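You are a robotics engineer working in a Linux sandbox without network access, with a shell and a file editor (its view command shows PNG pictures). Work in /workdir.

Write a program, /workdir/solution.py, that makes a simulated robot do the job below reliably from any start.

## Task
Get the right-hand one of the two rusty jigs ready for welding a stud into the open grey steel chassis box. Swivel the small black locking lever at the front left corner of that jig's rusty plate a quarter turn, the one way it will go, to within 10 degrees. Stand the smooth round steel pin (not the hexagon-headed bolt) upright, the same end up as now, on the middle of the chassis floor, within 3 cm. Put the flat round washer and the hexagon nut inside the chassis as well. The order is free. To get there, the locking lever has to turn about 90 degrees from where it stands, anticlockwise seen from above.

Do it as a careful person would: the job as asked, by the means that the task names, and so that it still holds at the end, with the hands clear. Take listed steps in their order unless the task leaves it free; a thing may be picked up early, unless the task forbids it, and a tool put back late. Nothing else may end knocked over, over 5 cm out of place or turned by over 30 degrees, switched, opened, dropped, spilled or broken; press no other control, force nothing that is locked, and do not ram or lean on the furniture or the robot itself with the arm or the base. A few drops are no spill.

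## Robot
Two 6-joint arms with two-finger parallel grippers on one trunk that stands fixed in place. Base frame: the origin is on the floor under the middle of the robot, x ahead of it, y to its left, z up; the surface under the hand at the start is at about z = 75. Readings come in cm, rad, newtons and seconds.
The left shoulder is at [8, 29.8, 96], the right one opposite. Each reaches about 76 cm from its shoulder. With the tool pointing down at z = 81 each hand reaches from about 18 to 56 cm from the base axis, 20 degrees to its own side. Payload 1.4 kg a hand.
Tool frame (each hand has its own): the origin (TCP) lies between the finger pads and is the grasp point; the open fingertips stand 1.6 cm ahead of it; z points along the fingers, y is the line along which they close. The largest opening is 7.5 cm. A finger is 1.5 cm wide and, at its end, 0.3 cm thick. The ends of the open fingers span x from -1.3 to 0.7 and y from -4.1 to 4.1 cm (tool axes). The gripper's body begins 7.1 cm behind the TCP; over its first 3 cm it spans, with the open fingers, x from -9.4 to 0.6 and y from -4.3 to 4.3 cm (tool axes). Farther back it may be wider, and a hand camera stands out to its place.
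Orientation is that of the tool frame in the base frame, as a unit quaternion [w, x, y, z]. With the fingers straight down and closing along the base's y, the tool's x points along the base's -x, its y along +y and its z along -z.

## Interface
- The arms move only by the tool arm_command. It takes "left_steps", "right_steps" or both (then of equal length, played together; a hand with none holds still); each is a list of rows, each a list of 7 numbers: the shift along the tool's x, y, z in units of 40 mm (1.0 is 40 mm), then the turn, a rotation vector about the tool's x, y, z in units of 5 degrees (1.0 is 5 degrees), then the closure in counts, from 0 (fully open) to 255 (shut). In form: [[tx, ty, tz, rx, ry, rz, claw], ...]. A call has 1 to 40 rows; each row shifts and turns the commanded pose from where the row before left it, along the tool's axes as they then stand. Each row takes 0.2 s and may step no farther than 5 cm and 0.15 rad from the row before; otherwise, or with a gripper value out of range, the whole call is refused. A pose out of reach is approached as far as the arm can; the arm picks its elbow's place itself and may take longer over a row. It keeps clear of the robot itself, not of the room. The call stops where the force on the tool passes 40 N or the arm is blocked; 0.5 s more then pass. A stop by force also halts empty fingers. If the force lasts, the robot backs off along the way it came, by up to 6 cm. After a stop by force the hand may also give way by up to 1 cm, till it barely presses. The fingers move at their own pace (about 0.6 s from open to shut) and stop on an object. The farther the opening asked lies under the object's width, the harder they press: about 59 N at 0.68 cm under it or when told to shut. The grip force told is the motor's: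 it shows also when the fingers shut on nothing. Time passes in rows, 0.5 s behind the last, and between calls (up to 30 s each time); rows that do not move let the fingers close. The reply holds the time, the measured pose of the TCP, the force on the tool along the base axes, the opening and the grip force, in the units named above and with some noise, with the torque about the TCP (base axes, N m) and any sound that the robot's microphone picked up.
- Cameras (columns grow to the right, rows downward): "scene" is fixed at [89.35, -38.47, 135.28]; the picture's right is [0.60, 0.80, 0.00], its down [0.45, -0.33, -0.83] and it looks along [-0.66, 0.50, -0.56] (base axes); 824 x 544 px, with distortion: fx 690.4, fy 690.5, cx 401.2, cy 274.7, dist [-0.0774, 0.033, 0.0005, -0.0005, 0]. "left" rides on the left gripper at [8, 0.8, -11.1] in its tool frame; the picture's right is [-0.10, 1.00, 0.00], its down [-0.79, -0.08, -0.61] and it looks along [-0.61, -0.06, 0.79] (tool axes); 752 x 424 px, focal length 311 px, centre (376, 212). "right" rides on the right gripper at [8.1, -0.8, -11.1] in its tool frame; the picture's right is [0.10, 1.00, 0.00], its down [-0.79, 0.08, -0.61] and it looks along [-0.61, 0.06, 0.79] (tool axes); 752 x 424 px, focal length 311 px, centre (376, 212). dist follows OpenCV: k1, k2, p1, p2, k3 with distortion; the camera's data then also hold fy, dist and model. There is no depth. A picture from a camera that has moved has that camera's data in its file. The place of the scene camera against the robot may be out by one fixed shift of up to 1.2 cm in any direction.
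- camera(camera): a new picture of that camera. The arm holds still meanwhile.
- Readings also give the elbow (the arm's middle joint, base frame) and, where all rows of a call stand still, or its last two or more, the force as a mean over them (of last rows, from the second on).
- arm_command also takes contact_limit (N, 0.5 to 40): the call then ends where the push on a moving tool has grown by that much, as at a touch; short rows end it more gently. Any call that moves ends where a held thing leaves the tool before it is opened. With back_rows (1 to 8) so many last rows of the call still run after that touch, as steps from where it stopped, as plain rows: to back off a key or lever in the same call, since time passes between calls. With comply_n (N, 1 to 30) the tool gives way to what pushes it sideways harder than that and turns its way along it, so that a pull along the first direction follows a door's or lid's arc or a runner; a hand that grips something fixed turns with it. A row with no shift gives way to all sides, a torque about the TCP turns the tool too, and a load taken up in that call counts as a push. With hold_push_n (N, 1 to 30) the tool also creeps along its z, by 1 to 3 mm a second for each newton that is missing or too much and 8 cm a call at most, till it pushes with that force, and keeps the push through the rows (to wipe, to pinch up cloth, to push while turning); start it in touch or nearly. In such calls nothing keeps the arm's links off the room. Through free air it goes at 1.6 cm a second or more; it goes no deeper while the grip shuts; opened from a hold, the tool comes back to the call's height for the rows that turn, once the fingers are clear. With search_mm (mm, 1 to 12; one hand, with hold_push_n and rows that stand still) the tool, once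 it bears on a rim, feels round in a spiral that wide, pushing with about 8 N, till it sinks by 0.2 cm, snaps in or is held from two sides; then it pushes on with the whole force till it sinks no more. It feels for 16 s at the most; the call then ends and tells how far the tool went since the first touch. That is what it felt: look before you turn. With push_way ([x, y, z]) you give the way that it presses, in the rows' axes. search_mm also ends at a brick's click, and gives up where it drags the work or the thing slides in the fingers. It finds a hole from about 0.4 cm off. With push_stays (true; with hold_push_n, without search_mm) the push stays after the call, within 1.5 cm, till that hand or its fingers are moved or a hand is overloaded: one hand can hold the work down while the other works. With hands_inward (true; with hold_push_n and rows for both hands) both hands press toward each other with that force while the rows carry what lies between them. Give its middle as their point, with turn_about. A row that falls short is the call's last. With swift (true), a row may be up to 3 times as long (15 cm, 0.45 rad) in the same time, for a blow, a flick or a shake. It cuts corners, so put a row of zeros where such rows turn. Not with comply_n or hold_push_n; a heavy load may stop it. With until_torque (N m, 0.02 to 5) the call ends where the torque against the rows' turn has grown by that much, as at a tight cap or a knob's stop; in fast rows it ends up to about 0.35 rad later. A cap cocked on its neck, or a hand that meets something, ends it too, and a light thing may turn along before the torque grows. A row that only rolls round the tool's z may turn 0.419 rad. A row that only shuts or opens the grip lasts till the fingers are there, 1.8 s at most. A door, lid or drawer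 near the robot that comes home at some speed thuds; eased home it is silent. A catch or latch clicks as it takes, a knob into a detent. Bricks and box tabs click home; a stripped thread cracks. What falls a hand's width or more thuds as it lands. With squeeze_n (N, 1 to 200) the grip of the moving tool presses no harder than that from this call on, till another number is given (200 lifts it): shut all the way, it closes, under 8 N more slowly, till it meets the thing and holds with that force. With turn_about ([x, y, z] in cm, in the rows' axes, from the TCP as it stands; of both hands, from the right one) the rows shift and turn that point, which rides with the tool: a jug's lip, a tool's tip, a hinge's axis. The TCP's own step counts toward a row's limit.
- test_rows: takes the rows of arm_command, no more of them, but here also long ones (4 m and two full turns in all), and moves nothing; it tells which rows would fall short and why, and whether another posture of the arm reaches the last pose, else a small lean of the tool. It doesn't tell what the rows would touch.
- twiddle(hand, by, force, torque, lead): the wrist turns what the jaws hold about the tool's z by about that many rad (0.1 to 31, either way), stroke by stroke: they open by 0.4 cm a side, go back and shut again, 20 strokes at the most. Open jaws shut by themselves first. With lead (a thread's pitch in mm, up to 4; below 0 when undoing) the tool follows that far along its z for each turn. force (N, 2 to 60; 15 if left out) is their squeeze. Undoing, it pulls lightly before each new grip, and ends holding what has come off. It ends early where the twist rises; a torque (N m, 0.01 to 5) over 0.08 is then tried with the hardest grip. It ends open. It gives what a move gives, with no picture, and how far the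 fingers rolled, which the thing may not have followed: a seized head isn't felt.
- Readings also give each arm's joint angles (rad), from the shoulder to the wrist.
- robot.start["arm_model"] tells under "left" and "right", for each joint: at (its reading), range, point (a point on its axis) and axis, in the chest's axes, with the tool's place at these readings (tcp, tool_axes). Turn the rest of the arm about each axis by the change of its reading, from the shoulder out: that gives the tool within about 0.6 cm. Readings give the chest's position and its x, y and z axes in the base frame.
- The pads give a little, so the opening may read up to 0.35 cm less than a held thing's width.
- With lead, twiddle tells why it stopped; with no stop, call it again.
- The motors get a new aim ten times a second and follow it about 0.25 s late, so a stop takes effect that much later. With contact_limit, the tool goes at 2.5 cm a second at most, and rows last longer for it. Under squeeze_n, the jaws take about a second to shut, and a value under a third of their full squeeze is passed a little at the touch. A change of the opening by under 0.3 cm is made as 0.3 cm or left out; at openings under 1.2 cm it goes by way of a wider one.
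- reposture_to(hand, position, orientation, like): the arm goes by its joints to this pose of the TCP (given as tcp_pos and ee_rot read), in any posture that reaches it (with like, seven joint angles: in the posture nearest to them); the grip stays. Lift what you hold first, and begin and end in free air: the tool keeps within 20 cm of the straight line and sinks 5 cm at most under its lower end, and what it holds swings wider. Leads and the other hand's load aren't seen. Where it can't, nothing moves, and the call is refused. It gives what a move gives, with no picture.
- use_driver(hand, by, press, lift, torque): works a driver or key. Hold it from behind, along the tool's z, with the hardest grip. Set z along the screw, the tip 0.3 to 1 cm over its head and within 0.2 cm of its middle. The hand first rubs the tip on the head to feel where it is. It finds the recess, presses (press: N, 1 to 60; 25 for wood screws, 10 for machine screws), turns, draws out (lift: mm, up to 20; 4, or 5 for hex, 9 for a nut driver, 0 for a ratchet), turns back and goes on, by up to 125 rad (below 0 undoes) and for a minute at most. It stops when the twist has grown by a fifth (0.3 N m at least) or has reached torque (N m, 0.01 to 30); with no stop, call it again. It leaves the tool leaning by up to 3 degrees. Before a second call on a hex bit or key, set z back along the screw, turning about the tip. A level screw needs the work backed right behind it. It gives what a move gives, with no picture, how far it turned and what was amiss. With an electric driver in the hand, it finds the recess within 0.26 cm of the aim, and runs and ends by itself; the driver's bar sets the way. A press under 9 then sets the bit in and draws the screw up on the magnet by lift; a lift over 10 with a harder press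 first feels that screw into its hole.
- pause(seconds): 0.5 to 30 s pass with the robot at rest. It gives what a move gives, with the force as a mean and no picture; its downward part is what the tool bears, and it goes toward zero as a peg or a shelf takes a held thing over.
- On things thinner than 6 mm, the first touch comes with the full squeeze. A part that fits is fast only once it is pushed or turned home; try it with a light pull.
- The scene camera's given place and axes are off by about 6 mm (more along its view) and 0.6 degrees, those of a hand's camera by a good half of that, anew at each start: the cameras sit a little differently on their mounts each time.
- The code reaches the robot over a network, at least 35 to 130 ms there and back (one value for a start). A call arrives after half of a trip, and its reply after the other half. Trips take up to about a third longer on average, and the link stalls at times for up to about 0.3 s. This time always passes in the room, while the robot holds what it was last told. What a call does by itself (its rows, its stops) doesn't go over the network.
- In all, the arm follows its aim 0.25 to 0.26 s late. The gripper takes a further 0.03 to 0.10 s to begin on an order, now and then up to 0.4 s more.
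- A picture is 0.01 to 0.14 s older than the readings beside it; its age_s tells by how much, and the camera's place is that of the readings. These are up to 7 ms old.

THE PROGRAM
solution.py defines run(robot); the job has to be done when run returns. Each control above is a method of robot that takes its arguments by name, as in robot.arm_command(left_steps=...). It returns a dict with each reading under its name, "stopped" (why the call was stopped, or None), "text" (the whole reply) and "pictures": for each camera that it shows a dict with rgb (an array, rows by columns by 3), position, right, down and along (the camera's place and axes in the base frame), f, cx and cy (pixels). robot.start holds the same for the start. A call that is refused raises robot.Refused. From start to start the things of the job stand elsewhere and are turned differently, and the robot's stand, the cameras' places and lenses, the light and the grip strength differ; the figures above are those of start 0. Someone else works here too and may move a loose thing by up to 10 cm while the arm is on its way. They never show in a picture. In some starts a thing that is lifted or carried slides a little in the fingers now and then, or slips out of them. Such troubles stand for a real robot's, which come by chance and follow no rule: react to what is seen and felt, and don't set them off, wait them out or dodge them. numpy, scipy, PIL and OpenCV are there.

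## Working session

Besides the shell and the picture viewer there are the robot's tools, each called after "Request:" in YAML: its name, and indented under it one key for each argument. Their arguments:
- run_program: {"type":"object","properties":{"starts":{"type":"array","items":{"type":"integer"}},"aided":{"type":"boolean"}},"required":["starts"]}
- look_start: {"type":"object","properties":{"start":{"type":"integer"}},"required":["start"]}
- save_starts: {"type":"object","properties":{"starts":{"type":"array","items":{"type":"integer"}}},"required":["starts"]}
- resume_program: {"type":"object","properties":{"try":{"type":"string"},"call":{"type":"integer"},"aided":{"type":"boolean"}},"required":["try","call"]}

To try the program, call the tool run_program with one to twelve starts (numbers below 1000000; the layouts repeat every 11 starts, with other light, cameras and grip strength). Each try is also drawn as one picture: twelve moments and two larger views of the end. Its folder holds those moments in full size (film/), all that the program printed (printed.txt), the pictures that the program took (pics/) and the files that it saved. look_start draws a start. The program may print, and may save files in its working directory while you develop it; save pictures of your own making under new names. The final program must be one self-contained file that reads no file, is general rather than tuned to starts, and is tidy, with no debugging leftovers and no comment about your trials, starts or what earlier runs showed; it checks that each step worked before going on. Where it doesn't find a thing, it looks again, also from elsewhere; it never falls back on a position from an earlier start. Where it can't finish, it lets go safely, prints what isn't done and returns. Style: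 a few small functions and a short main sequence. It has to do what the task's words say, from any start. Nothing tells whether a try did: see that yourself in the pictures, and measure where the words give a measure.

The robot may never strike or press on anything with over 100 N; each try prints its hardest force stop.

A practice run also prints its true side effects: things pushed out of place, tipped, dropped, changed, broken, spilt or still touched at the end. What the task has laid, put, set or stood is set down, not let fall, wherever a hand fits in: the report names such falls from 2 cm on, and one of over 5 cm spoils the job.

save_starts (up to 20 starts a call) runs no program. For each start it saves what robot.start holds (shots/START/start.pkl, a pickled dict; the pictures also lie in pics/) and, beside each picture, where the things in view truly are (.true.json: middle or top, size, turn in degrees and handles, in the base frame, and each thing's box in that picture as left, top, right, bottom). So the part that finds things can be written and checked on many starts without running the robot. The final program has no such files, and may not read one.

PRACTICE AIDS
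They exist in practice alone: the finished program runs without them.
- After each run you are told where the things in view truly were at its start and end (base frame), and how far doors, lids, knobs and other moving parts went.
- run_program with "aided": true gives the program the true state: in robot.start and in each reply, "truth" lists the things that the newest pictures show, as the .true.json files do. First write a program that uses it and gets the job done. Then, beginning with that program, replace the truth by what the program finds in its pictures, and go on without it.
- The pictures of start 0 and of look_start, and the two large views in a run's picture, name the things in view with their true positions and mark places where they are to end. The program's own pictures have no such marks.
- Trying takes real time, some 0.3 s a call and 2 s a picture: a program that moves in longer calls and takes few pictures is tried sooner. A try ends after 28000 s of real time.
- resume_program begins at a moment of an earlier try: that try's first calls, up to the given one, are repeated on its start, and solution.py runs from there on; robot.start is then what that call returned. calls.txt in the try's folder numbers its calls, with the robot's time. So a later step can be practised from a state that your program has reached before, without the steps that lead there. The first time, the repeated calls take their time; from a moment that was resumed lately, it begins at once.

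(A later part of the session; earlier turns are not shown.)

View /workdir/runs/046_start260/film.png

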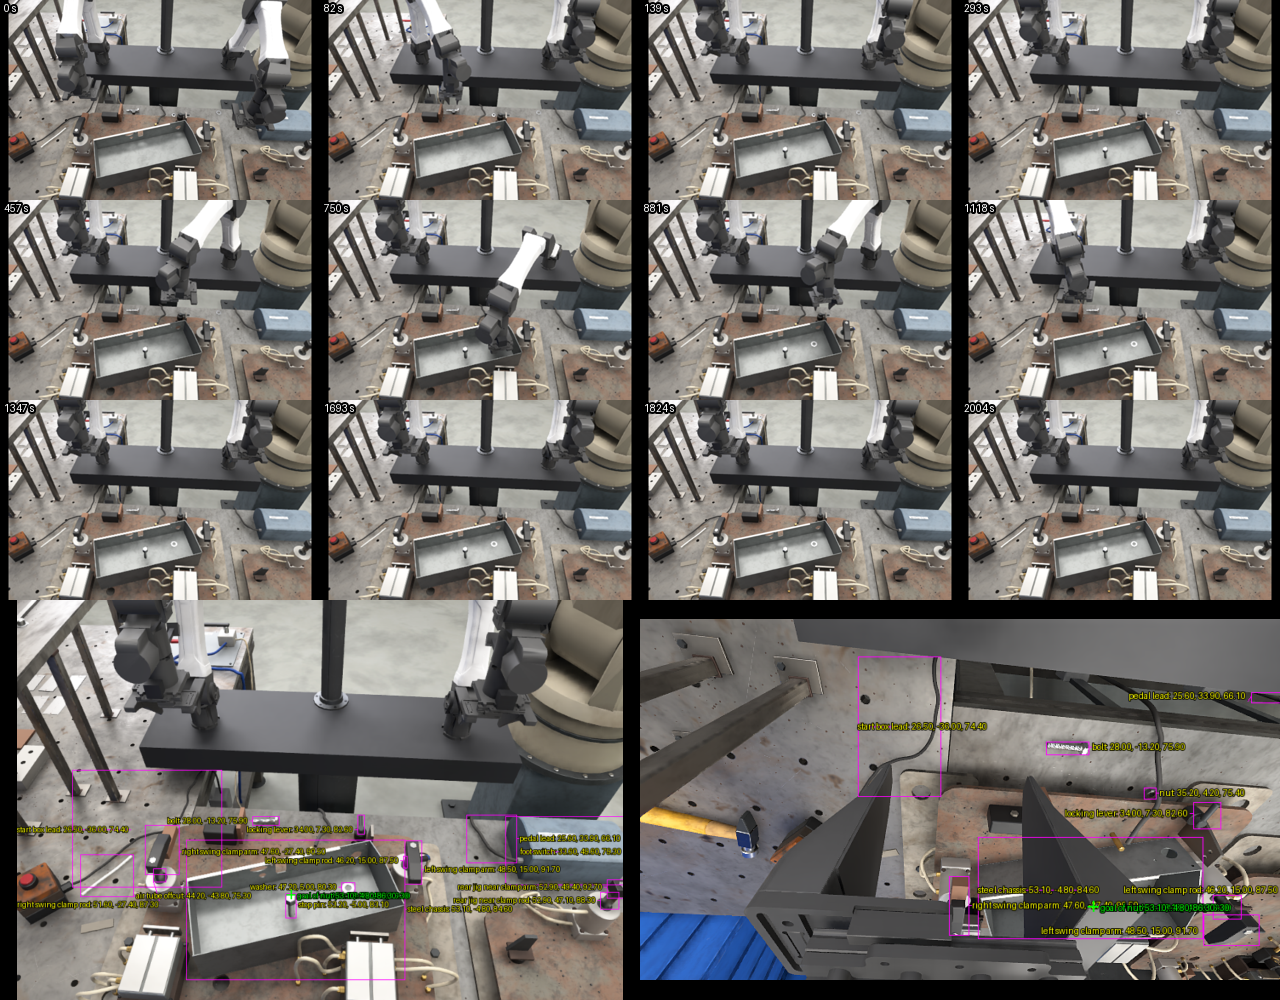

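View /workdir/runs/046_start265/film.png

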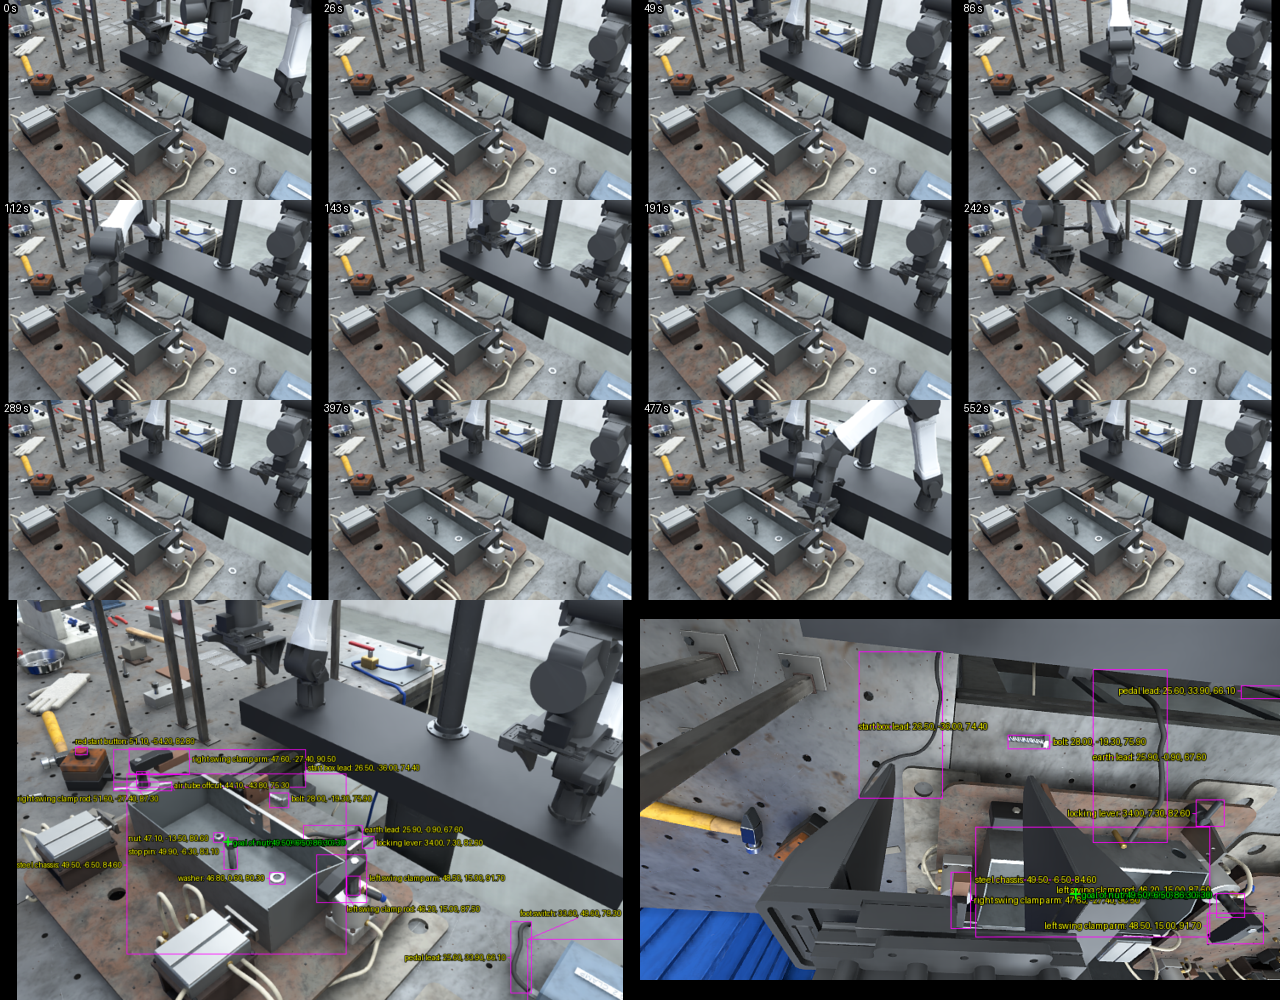

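```bash
cd /workdir; cat mk.sh; ls src; sed -n 1,480p solution.py
```

```text
cat src/*.py > solution.py; [ "$1" = clean ] || cat dev_wrap.py $1 >> solution.py; python3 -c "import solution"
a_head.py
b_shapes.py
c_see.py
d_arm.py
e_bench.py
f_plan.py
g_job.py
"""Get the right-hand welding jig ready: pin, nut and washer into the chassis, locking lever turned.

Things are found by matching their outlines to the edges in several pictures. Each picture is
first levelled by the bench's straight edges and placed by the jig, which also tells how far the
hand truly is from where its motors read. Lengths are in cm; a pose is (x, y, z of the foot, yaw).
"""
from collections import namedtuple
from functools import cache
from itertools import product, starmap
from operator import itemgetter

import cv2
import numpy as np
from scipy.spatial.transform import Rotation

TABLE, PLATE, FLOOR = 75.0, 80.0, 80.25  # heights of the bench, the rusty plate, the chassis floor
CLEAR, TRAVEL = 94.0, 100.0              # heights at which a carried thing and an empty hand travel
WIDE_OPEN = 7.5
UP = np.array([0.0, 0.0, 1.0])
first = itemgetter(0)


class Trouble(Exception):
    """A step did not go as it should."""


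def spin(rotvec):
    return Rotation.from_rotvec(rotvec).as_matrix()


def facing(yaw, tilt, lean=0.0):
    """Tool axes with the fingers down, swung forward by tilt toward yaw and sideways by lean."""
    return Rotation.from_euler("ZXY", [yaw, lean, np.pi - tilt]).as_matrix()


def beside(pose, x, y, z=0.0):
    """A point given in a thing's own axes."""
    return pose[:3] + spin(UP * pose[3]) @ (x, y, z)


def apart(a, b):
    """The level distance between places."""
    return np.linalg.norm(a[..., :2] - b[..., :2], axis=-1)


# ---- Shapes. An outline has rows of: point, direction, side it shows to, radius of a round flank.

def line(a, b, count, side=(0, 0, 0), radius=0.0):
    a, b = np.array(a, float), np.array(b, float)
    way = (b - a) / np.linalg.norm(b - a)
    return [[*(a + (b - a) * (i + 0.5) / count), *way, *side, radius] for i in range(count)]


def chain(corners, count):
    return [row for a, b in zip(corners, corners[1:]) for row in line(a, b, count)]


def rod(a, b, radius, count):
    return line(a, b, count, radius=radius) + line(a, b, count, radius=-radius)


def ring(radius, z, sides, count=1, near_half=False, at=(0, 0)):
    """A level regular polygon with this inner radius; many sides make a circle."""
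    turns = np.linspace(0, 2 * np.pi, sides + 1)
    corners = np.c_[np.cos(turns), np.sin(turns), 0 * turns] * radius / np.cos(np.pi / sides)
    return [row for a, b in zip(corners, corners[1:])
            for row in line(a + (*at, z), b + (*at, z), count, (a + b) * near_half)]


def moved(outline, axes, origin):
    rows = np.array(outline)
    return np.c_[rows[:, :3] @ axes.T + origin, rows[:, 3:6] @ axes.T, rows[:, 6:9] @ axes.T,
                 rows[:, 9]].tolist()


def streak(view, poses):
    """How far a lying shank's highlight stands out at its weakest places, and how uneven it is."""
    middle, left, right = (view.shade(line((-2.85, 0, 0.6), (1.8, 0, 0.8), 32, radius=radius), poses)
                           for radius in (0, 0.6, -0.6))
    quarters = (middle - np.maximum(left, right)).reshape(-1, 4, 8).mean(2)
    ends = middle.mean(1)[:, None] - view.shade(line((-6.8, 0, 0.5), (7.2, 0, 1), 2), poses)
    return np.sort(np.c_[quarters, ends])[:, :2].mean(1), abs(np.diff(middle)).mean(1)


def bolt(view, poses):
    return 1 + np.log(np.maximum(streak(view, poses)[0], 0.005)) / 4


def fallen_pin(view, poses):
    """An even streak, without the bolt's threads, that ends at a dark cap."""
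    bright, uneven = streak(view, poses)
    cap, bare = (view.shade(rod((x, 0, 0.8), (x + 1, 0, 0.8), 0.65, 3), poses).mean(1) for x in (1.85, -4.2))
    signs = 3 * bright - 7.5 * uneven, 1.2 - cap / (bare + 0.02), 0.3 + view.match(PIN_ENDS, poses)
    return 1 + np.log(np.maximum(signs, 0.02)).sum(0) / 4


def leaning_pin(pitch):
    cap = ring(0.74, 5.8, 16) + ring(0.84, 4.75, 16, 1, True) + rod((0, 0, 4.8), (0, 0, 5.7), 0.86, 2)
    shank = rod((0, 0, 0.1), (0, 0, 4), 0.58, 8) + ring(0.5, 0, 12, 1, True)
    return [moved(outline, spin((0, pitch, 0)), UP * np.sin(pitch) / 2) for outline in (cap, shank)]


PIN_ENDS = [line((-2.9, -0.3, 0.75), (-2.9, 0.3, 0.75), 3) + line((1.85, -0.4, 1.15), (1.85, 0.4, 1.15), 4),
            rod((1.9, 0, 0.8), (2.9, 0, 0.8), 0.9, 3) + line((2.9, -0.7, 1), (2.9, 0.7, 1), 4)
            + line((1.85, -1.5, 0.8), (1.85, 1.5, 0.8), 2)]
# A shape is a list of outlines, all of which have to show, or a function that rates poses.
SHAPES = {
    "pin": [ring(0.71, 5.8, 6, 3) + ring(0.8, 4.75, 6, 3, True),
            rod((0, 0, 0.1), (0, 0, 3.2), 0.58, 7) + ring(0.5, 0, 12, 1, True)],
    "nut": [ring(0.845, 0.76, 6, 3) + ring(0.845, 0.05, 6, 2, True), ring(0.39, 0.84, 12)],
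    "washer": [ring(1.19, 0.25, 20), ring(0.62, 0.25, 14)],
    "fallen pin": fallen_pin,
}
POST = ring(1.15, 0, 16, 1, True) + rod((0, 0, 0), (0, 0, 1.8), 1.28, 3) + ring(0.58, 3.15, 10)
HANDLE = rod((0.8, 0, 2.67), (3.4, 0, 2.67), 0.38, 8) + line((3.67, -0.3, 2.67), (3.67, 0.3, 2.67), 3)
# The jig is measured from the foot of the lever's post.
JIG = (POST + line((-1, -34, 0), (-1, 8, 0), 20) + line((2, 11.7, 0), (8, 11.7, 0), 5)
       + line((-2.62, 4, -4.13), (-2.62, 15, -4.13), 7) + line((-1, 17.17, -4.13), (20, 17.17, -4.13), 9)
       + ring(1.56, -4.13, 10, at=(1.37, 13.48))
       + chain([(0.73, 1.48, 3), (2.15, 1.48, 6.87), (4.9, 1.48, 6.87)], 4)
       + chain([(0.73, 2.02, 3), (2.15, 2.02, 6.87), (4.9, 2.02, 6.87)], 4)
       + chain([(-2.27, -24.28, 0), (-2.27, -24.28, 5.03), (3.3, -24.28, 5.03)], 4)
       + chain([(-2.27, -23.43, 0), (-2.27, -23.43, 5.03), (3.3, -23.43, 5.03)], 4))
CHASSIS = (line((-7.75, -16, 6.7), (-7.75, 16, 6.7), 14) + line((-7, -16, 6.7), (-7, 8, 6.7), 10)
           + line((7.65, -16, 8.7), (7.65, 16, 8.7), 16)
           + chain([(-7.75, 16.7, 6.6), (-0.7, 16.7, 8.95), (7.65, 16.7, 9.0)], 7)
           + chain([(-7.75, -16.7, 6.7), (0.5, -16.7, 7.8), (7.65, -16.7, 7.8)], 7)
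           + [row for s in (1, -1) for row in
              line((7.55 * s, -16, 0.25), (7.55 * s, 16, 0.25), 10, (-s, 0, 0))
              + line((-7, 16.55 * s, 0.25), (7, 16.55 * s, 0.25), 8, (0, -s, 0))])
# The open fingers, in tool axes.
FINGERS = [row for s in (1, -1) for row in
           chain([(0.6, 4.01 * s, 1.5), (0.6, 4.55 * s, -1.4), (0.6, 5.86 * s, -4.45)], 7)
           + line((-0.85, 3.75 * s, 1.2), (-3.87, 3.75 * s, -3.3), 12) + line((0.6, 4 * s, 1), (0.6, 4 * s, -5), 4)
           + line((0.6, 3.85 * s, 1.6), (0.6, 4.05 * s, 1.6), 2) + line((0.6, 4.3 * s, -6.3), (0.6, 5.8 * s, -6.3), 3)]


# ---- Seeing

def grid(middle, reach, step):
    """All points within reach of the middle, axis by axis."""
    axes = [m + step * np.arange(-round(r / step), round(r / step) + 1) for m, r in zip(middle, reach)]
    return np.stack(np.meshgrid(*axes), -1).reshape(-1, len(axes))


def climb(rate, tries, step):
    """The best-rated point near the tries, and its rating: a random search that narrows down."""
    random, step = np.random.default_rng(0), np.array(step, float)
    for keep in (150, 80, 40, 20, 10, 5, 3, 2, 1):
        ratings = np.concatenate([rate(tries[i:i + 2000]) for i in range(0, len(tries), 2000)])
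        best = tries[np.argsort(-ratings)[:keep]]
        near = best[random.integers(len(best), size=300 + 12 * keep)]
        tries = np.r_[best, near + random.normal(size=near.shape) * step]
        step *= 0.65
    return best[0], float(ratings.max())


class View:
    """A picture's edges, with the camera's place and axes."""

    def __init__(self, picture):
        self.lens = np.array([[picture["f"], 0, picture["cx"] - 0.5],
                              [0, picture.get("fy", picture["f"]), picture["cy"] - 0.5], [0, 0, 1]])
        self.place = np.array(picture["position"], float)
        self.axes = Rotation.from_matrix(np.c_[picture["right"], picture["down"], picture["along"]]).as_matrix()
        self.rgb = cv2.undistort(picture["rgb"], self.lens, np.array(picture.get("dist", [0] * 5), float))
        self.grey = np.float32(self.rgb).min(2) / 255
        smooth = cv2.GaussianBlur(np.float32(self.rgb), (0, 0), 0.8)
        slope = (cv2.Scharr(smooth, -1, 1, 0) + 1j * cv2.Scharr(smooth, -1, 0, 1)) / 32
        edge = (slope ** 2).mean(2)  # squared, so light-to-dark and dark-to-light count alike
        edge /= 1.6 * np.sqrt((abs(edge) + 1e-6) * (cv2.GaussianBlur(abs(edge), (0, 0), 2.5) + 1.4))
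        self.edges = np.float32(np.dstack([edge.real, edge.imag]))

    def level(self, reach, on_hand):
        """Turn the camera's axes till the straight edges in the picture run along the base's axes."""
        found = cv2.createLineSegmentDetector().detect(cv2.cvtColor(self.rgb, cv2.COLOR_RGB2GRAY))[0]
        if found is None:
            raise Trouble("the picture shows nothing")
        ends = found.reshape(-1, 2, 2)
        length = np.linalg.norm(ends[:, 0] - ends[:, 1], axis=1)
        rays = np.dstack([ends, np.ones((len(ends), 2))]) @ np.linalg.inv(self.lens).T
        across, down = abs(rays[..., 0].mean(1)), rays[..., 1].mean(1)
        gripper = on_hand & (down > -0.17) & (across < 0.54 + 1.1 * down)
        self.segments, use = rays[~gripper], (length > 20) & ~gripper
        rays, length = rays[use] @ self.axes.T, length[use]
        rays /= np.linalg.norm(rays, axis=2, keepdims=True)
        normal, middle = np.cross(rays[:, 0], rays[:, 1]), rays.mean(1)

        def rate(turns, slack):
            axes = spin(turns).transpose(0, 2, 1)
            off = (abs(normal @ axes) / np.sqrt(1.001 - (middle @ axes) ** 2)).min(2) * self.lens[0, 0]
            return (length / (1 + (off / (0.6 + slack * length)) ** 2)).sum(1) - 15000 * (turns ** 2).sum(1)

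        turn, _ = climb(lambda t: rate(t, 0.012), grid([0] * 3, [reach] * 3, 0.02), [0.015] * 3)
        turn, _ = climb(lambda t: rate(t, 0.004), turn[None], [0.005] * 3)
        self.axes = spin(turn) @ self.axes

    def sticks(self, height):
        """Poses along the picture's finger-long straight edges, both ways, were they at this height."""
        rays = self.segments @ self.axes.T
        rays = rays[(rays[..., 2] < -0.1).all(1)]
        a, b = (self.place + rays * (height - self.place[2]) / rays[..., 2:]).transpose(1, 0, 2)
        poses = np.c_[(a + b) / 2, np.arctan2(*(b - a).T[1::-1])][abs(np.linalg.norm(b - a, axis=1) - 4) < 2]
        return np.r_[poses, poses + (0, 0, 0, np.pi)]

    def trace(self, outline, poses):
        """An outline at each pose: pixels and edge normals (as complex numbers), and which rows show."""
        rows, poses = np.float32(outline), np.float32(poses - (*self.place, 0))
        point, way, side = ((rows[:, k] + 1j * rows[:, k + 1]) * np.exp(1j * poses[:, 3:]) for k in (0, 3, 6))
        x, y, z = point.real + poses[:, :1], point.imag + poses[:, 1:2], rows[:, 2] + poses[:, 2:3]
        camera = np.float32(self.lens @ self.axes.T)
        u, v, depth = (a * x + b * y + c * z for a, b, c in camera)
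        du, dv, deeper = (a * way.real + b * way.imag + c * rows[:, 5] for a, b, c in camera)
        depth = np.maximum(depth, 1e-3)
        pixel = (u + 1j * v) / depth
        normal = 1j * (du + 1j * dv - pixel * deeper)
        normal /= abs(normal) + 1e-6
        pixel += normal * rows[:, 9] * float(self.lens[0, 0]) / depth
        return pixel, normal, side.real * x + side.imag * y + rows[:, 8] * z <= 0

    def shade(self, outline, poses):
        pixel = self.trace(outline, poses)[0]
        return cv2.remap(self.grey, np.dstack([pixel.real, pixel.imag]), None, cv2.INTER_LINEAR, borderValue=1)

    def match(self, shape, poses):
        """How well a shape lies on the picture's edges at each pose, from 0 to about 1."""
        if callable(shape):
            return shape(self, poses)
        joint = 1.0
        for outline in shape:
            pixel, normal, shows = self.trace(outline, poses)
            edge = cv2.remap(self.edges, np.dstack([pixel.real, pixel.imag]), None, cv2.INTER_LINEAR)
            fit = ((edge[..., 0] - 1j * edge[..., 1]) * normal ** 2).real
            joint = joint * np.maximum((fit * shows).sum(1) / shows.sum(1), 0.01)
        return joint ** (1 / len(shape))

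    def align(self, marks, reach):
        """Shift the camera till an outline in the base frame lies on its edges; gives the shift."""
        off, match = climb(lambda offs: self.match([marks], offs) - 0.03 * ((offs / reach) ** 2).sum(1),
                           grid([0] * 4, (reach, reach, reach, 0), reach / 10), (0.15, 0.15, 0.15, 0))
        shift = -off[:3] * (match > 0.17)
        self.place += shift
        return shift


def find(views, shape, tries, step):
    """The pose at which a shape matches best, judged by the two views that show it best."""
    if not len(tries):
        return None, 0.0
    return climb(lambda poses: np.sort([v.match(shape, poses) for v in views], 0)[-2:].mean(0), tries, step)


# ---- Moving

class Arm:
    """One arm. Poses in and out are true ones: the motors' readings, corrected by what was seen."""

    def __init__(self, robot, side):
        self.robot, self.side, self.reply = robot, side, robot.start
        self.model = {key: np.array(value, float) for key, value in robot.start["arm_model"][side].items()}
        self.model["range"][3, 0] = 0.52  # with the elbow nearly straight, the arm sways and misreads forces
        self.chest = np.array(robot.start["chest position"])
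        self.base = self.chest + self.model["point"][0]
        self.aim, self.gap = self.read("joint angles"), WIDE_OPEN
        self.shift, self.twist = np.zeros(3), np.eye(3)
        self.tried = []  # the grasps begun
        view, (tcp, axes) = View(robot.camera(camera=side)["pictures"][side]), self.pose()
        view.place, view.axes = axes.T @ (view.place - tcp), axes.T @ view.axes
        fingers, _ = find([view], [FINGERS], grid([0] * 4, (0.9, 0.9, 1.35, 0), 0.15), (0.1, 0.1, 0.1, 0))
        self.eye, self.eye_axes = view.place - fingers[:3], view.axes

    def read(self, name):
        return np.array(self.reply[f"{self.side}_{name}"], float)

    def pose(self):
        axes = Rotation.from_quat(np.roll(self.read("ee_rot"), -1)).as_matrix()
        return self.read("tcp_pos") + self.shift, axes @ self.twist

    def bearing(self, point):
        return np.arctan2(point[1] - self.base[1], point[0] - self.base[0])

    def forward(self, joints):
        """The tool's place and axes as they would read at these joint angles, and their Jacobian."""
        turn, origin, pivots, hinges = np.eye(3), self.chest, [], []
        for point, axis, angle in zip(self.model["point"], self.model["axis"], joints - self.model["at"]):
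            pivots.append(turn @ point + origin)
            hinges.append(turn @ axis)
            turn = turn @ spin(axis * angle)
            origin = pivots[-1] - turn @ point
        tcp = turn @ self.model["tcp"] + origin
        return tcp, turn @ self.model["tool_axes"].T, np.c_[np.cross(hinges, tcp - pivots) / 20, hinges].T

    def solve(self, tcp, axes, margin=0.05):
        """Joint angles for a pose, or None where they would come nearer than margin to their ends."""
        joints = np.array([0, 0.5, 0, 1.5, 0.8, 1.57, 0])
        for _ in range(40):
            place, turn, jacobian = self.forward(joints)
            off = np.r_[(tcp - self.shift - place) / 20,
                        Rotation.from_matrix(axes @ (turn @ self.twist).T).as_rotvec()]
            if np.linalg.norm(off) < 1e-4:
                low, high = self.model["range"].T
                return joints if np.minimum(joints - low, high - joints)[high > low].min() > margin else None
            step = jacobian.T @ np.linalg.solve(jacobian @ jacobian.T + 1e-3 * np.eye(6), off)
            joints = joints + step / max(1, abs(step).max() / 0.4)
        return None

    def reach(self, tcp, axes):
        """Joint angles for a pose, with the tool leaning outward no more than it must."""
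        hinge = spin(UP * self.bearing(tcp)) @ (0, -1, 0)
        for lean in np.arange(0, 1.0, 0.05):
            joints = self.solve(np.array(tcp, float), spin(hinge * lean) @ axes)
            if joints is not None:
                return joints
        raise Trouble(f"the {self.side} arm cannot reach {np.round(tcp)}")

    def play(self, path, pace=3.0, **options):
        """Run through a list of joint angles at pace cm a row; tells why it stopped, if it did."""
        rows, claw = [], 255 * (1 - self.gap / WIDE_OPEN)
        for goal in path:
            tcp, axes, _ = self.forward(self.aim)
            way = max(np.linalg.norm(self.forward(goal)[0] - tcp), 36 * np.linalg.norm(goal - self.aim))
            for joints in np.linspace(self.aim, goal, int(way / pace) + 2)[1:]:
                to, turned, _ = self.forward(joints)
                turn = Rotation.from_matrix(axes.T @ turned).as_rotvec(degrees=True)
                rows.append(np.r_[axes.T @ (to - tcp) / 4, turn / 5, claw].tolist())
                tcp, axes = to, turned
            self.aim = goal
        rows.append([0.0] * 6 + [claw])
        for i in range(0, len(rows), 40):
            self.reply = self.robot.arm_command(**{f"{self.side}_steps": rows[i:i + 40]}, **options)
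            if self.reply["stopped"] or "out of reach" in self.reply["text"]:
                self.aim = self.read("joint angles")
                return self.reply["stopped"] or "out of reach"
        return None

    def move(self, points, axes, pace=3.0):
        stopped = self.play([self.reach(point, axes) for point in points], pace)
        if stopped:
            raise Trouble(f"the {self.side} arm was stopped: {stopped}")
        if np.linalg.norm(self.forward(self.aim)[0] - self.read("tcp_pos")) > 2:
            self.aim = self.read("joint angles")  # close to its own body, the robot cuts rows short without a word

    def rise(self, top=TRAVEL):
        (x, y, z), axes = self.pose()
        self.move([(x, y, height) for height in (*np.arange(z + 3, top - 2, 4), top)], axes)

    def park(self):
        self.gap = WIDE_OPEN
        self.move([(20, self.base[1], TRAVEL)], facing(0, 0))

    def withdraw(self):
        self.grip(max(self.gap, self.read("opening") + 0.6) if self.gap < 3 else self.gap)
        self.rise()
        self.park()

    def steer(self, tcp, axes):
        """One step toward a pose, with the command led ahead by as much as each joint lags."""
        joints = self.read("joint angles")
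        off, lag = self.reach(tcp, axes) - joints, self.aim - joints
        lag = np.where((abs(off) > 0.002) & (lag * np.sign(off) < 0.003), 0.003 * np.sign(off), lag)
        stopped = self.play([joints + off + lag], 1.0)
        if stopped:
            raise Trouble(f"the {self.side} arm was stopped: {stopped}")

    def nudge(self, way):
        """Shift the command, so that the hand goes on pressing on what it touches."""
        here, axes = self.pose()
        self.play([self.aim + self.reach(here + way, axes) - self.reach(here, axes)], 0.5)

    def settle(self, tcp, axes, within):
        for _ in range(12):
            self.steer(tcp, axes)
            if np.linalg.norm(self.pose()[0] - tcp) < within:
                return
        if np.linalg.norm(self.pose()[0] - tcp) > 3 * within:
            raise Trouble(f"the {self.side} hand did not get to {np.round(tcp)}")

    def sink(self, tcp, axes, beyond=-0.1, slant=0):
        """Go down in ever smaller steps, this far beyond a pose; tells whether the hand is borne."""
        pushes, stalled = [self.read("ft_force")[2]], False
        for _ in range(40):
            here = self.pose()[0]
            height = here[2] - tcp[2]
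            if height < -beyond:
                return False
            if stalled:
                self.nudge(0.2 * (slant - UP))
            else:
                self.steer(tcp + (UP + slant) * (height - max(0.4 * height, 0.2)), axes)
            stalled = here[2] - self.pose()[0][2] < 0.07
            if not stalled:
                pushes.append(self.read("ft_force")[2])
            elif self.read("ft_force")[2] > np.median(pushes) + 3:
                return True
        raise Trouble(f"the {self.side} hand does not come down")

    def grip(self, gap, **options):
        self.gap = gap
        self.play([self.aim] * 2, **options)

    def look(self, marks=None):
        """A new, levelled view from the hand, which also corrects the hand's pose."""
        view = View(self.robot.camera(camera=self.side)["pictures"][self.side])
        tcp, axes = self.pose()
        view.axes = axes @ self.eye_axes
        view.level(0.1, True)
        self.twist = Rotation.from_matrix(self.twist @ axes.T @ view.axes @ self.eye_axes.T).as_matrix()
        view.place = tcp + self.pose()[1] @ self.eye
        if marks:
            self.shift += view.align(marks, 1.5)
        return view


# ---- The bench

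# Blocks to keep clear of, as (x from, x to, y from, y to, top).
PLATES = [(-1, 40, -39, 11.7, 0), (14.6, 40, 22, 60, 0),
          (-2.6, 40, 2.7, 17.2, -4.1), (-0.3, 40, -45, -32.5, -4.1), (7.7, 40, 20.3, 35, -4.1)]
FITTINGS = [(-1.3, 1.3, -1.3, 1.3, 3.2), (0.2, 4.9, 1.5, 2, 6.9), (6, 7, -8, -7, 4.5),    # post, stops
            (-2.3, 3.3, -24.3, -23.4, 5), (1.4, 4, -31, -24.8, 3),
            (8.1, 15, 4.4, 11, 7), (9.8, 18, 6.2, 9.2, 13), (5, 20, -38, -31, 11.7),      # clamps
            (-11, -7, -9, -7.1, -2.4), (-7, -4, -7.8, -6.2, -0.8),                        # leads
            (-4, -1, -6.9, -5.8, 1.3), (-1, 6, -8.6, -6, 2.3), (-11, -3, -41, -39, -4.3),
            (-11, 0, 25.5, 28.5, -4.3), (-7.5, 5.5, 31.7, 55, 3.6)]                       # pedal
WALLS = [(-7.8, -7, -16.8, 16.8, 6.7), (7.5, 7.8, -16.8, 16.8, 9),
         (-7.8, 7.8, 16.5, 16.8, 9), (-7.8, 7.8, -16.8, -16.5, 9)]
TRUNK = [(-15, 16.2, -43, 43, 87.4)]
BULK = {"pin": (-0.9, 0.9, -0.9, 0.9, 5.8), "fallen pin": (-2.9, 2.9, -0.8, 0.8, 1.6),
        "nut": (-0.9, 0.9, -0.9, 0.9, 0.9), "washer": (-1.2, 1.2, -1.2, 1.2, 0.3),
        "bolt": (-2.9, 2.9, -0.8, 0.8, 1.7), "leaning pin": (-0.6, 4, -0.9, 0.9, 6)}
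LEAST_MATCH = {"washer": 0.55, "nut": 0.45, "pin": 0.46}


def within(pose, points):
    """Points of the base frame in a thing's own axes."""
    return (points - pose[:3]) @ spin(UP * pose[3])


def overlook(arm, spot, height, tilt):
    """Bring the hand to where its camera has a spot in view."""
    yaw = arm.bearing(spot)
    arm.move([beside(np.r_[spot[:2], height, yaw], -9, 0)], facing(yaw, tilt))


class Bench:
    """Where the jig, its lever, the chassis and the loose things are, as last seen."""

    def __init__(self, robot):
        self.robot, self.arms = robot, [Arm(robot, "left"), Arm(robot, "right")]
        self.jig = self.lever = self.chassis = self.marks = self.pitch = None
        self.things, self.last_seen = {}, {}

    def survey(self, sidestep):
        """Take the hands clear, look from all round and find everything anew."""
        for arm in sorted(self.arms, key=lambda arm: -abs(arm.bearing(arm.pose()[0]))):
            arm.withdraw()
        front = [*self.look_from_front(sidestep)]
        above = [View(self.robot.camera(camera="scene")["pictures"]["scene"])]
        above[0].level(0.04, on_hand=False)
        self.find_jig(front)
        self.marks = moved(JIG, np.eye(3), self.jig[:3])
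        for view in front + above:
            view.align(self.marks, 3)
        self.find_chassis(front + above, beside(self.jig, 15, -13))
        self.marks += moved(CHASSIS, spin(UP * self.chassis[3]), self.chassis[:3])
        above += self.look_into_chassis(sidestep)
        self.find_lever(front + above)
        if not self.find_standing(front + above, 0):
            front += self.look_closer(sidestep)
            self.find_standing(front + above, 0.08)
        self.find_lying(front + above, above)
        if not any("pin" in name for name in self.things):
            self.find_leaning(front + above)

    def look_from_front(self, sidestep):
        for arm in self.arms:
            arm.shift = np.zeros(3)
            for y in (0.3 * arm.base[1], 0.8 * arm.base[1]):
                arm.move([(21, y + sidestep, TRAVEL)], facing(0, 0))
                yield arm.look()
```

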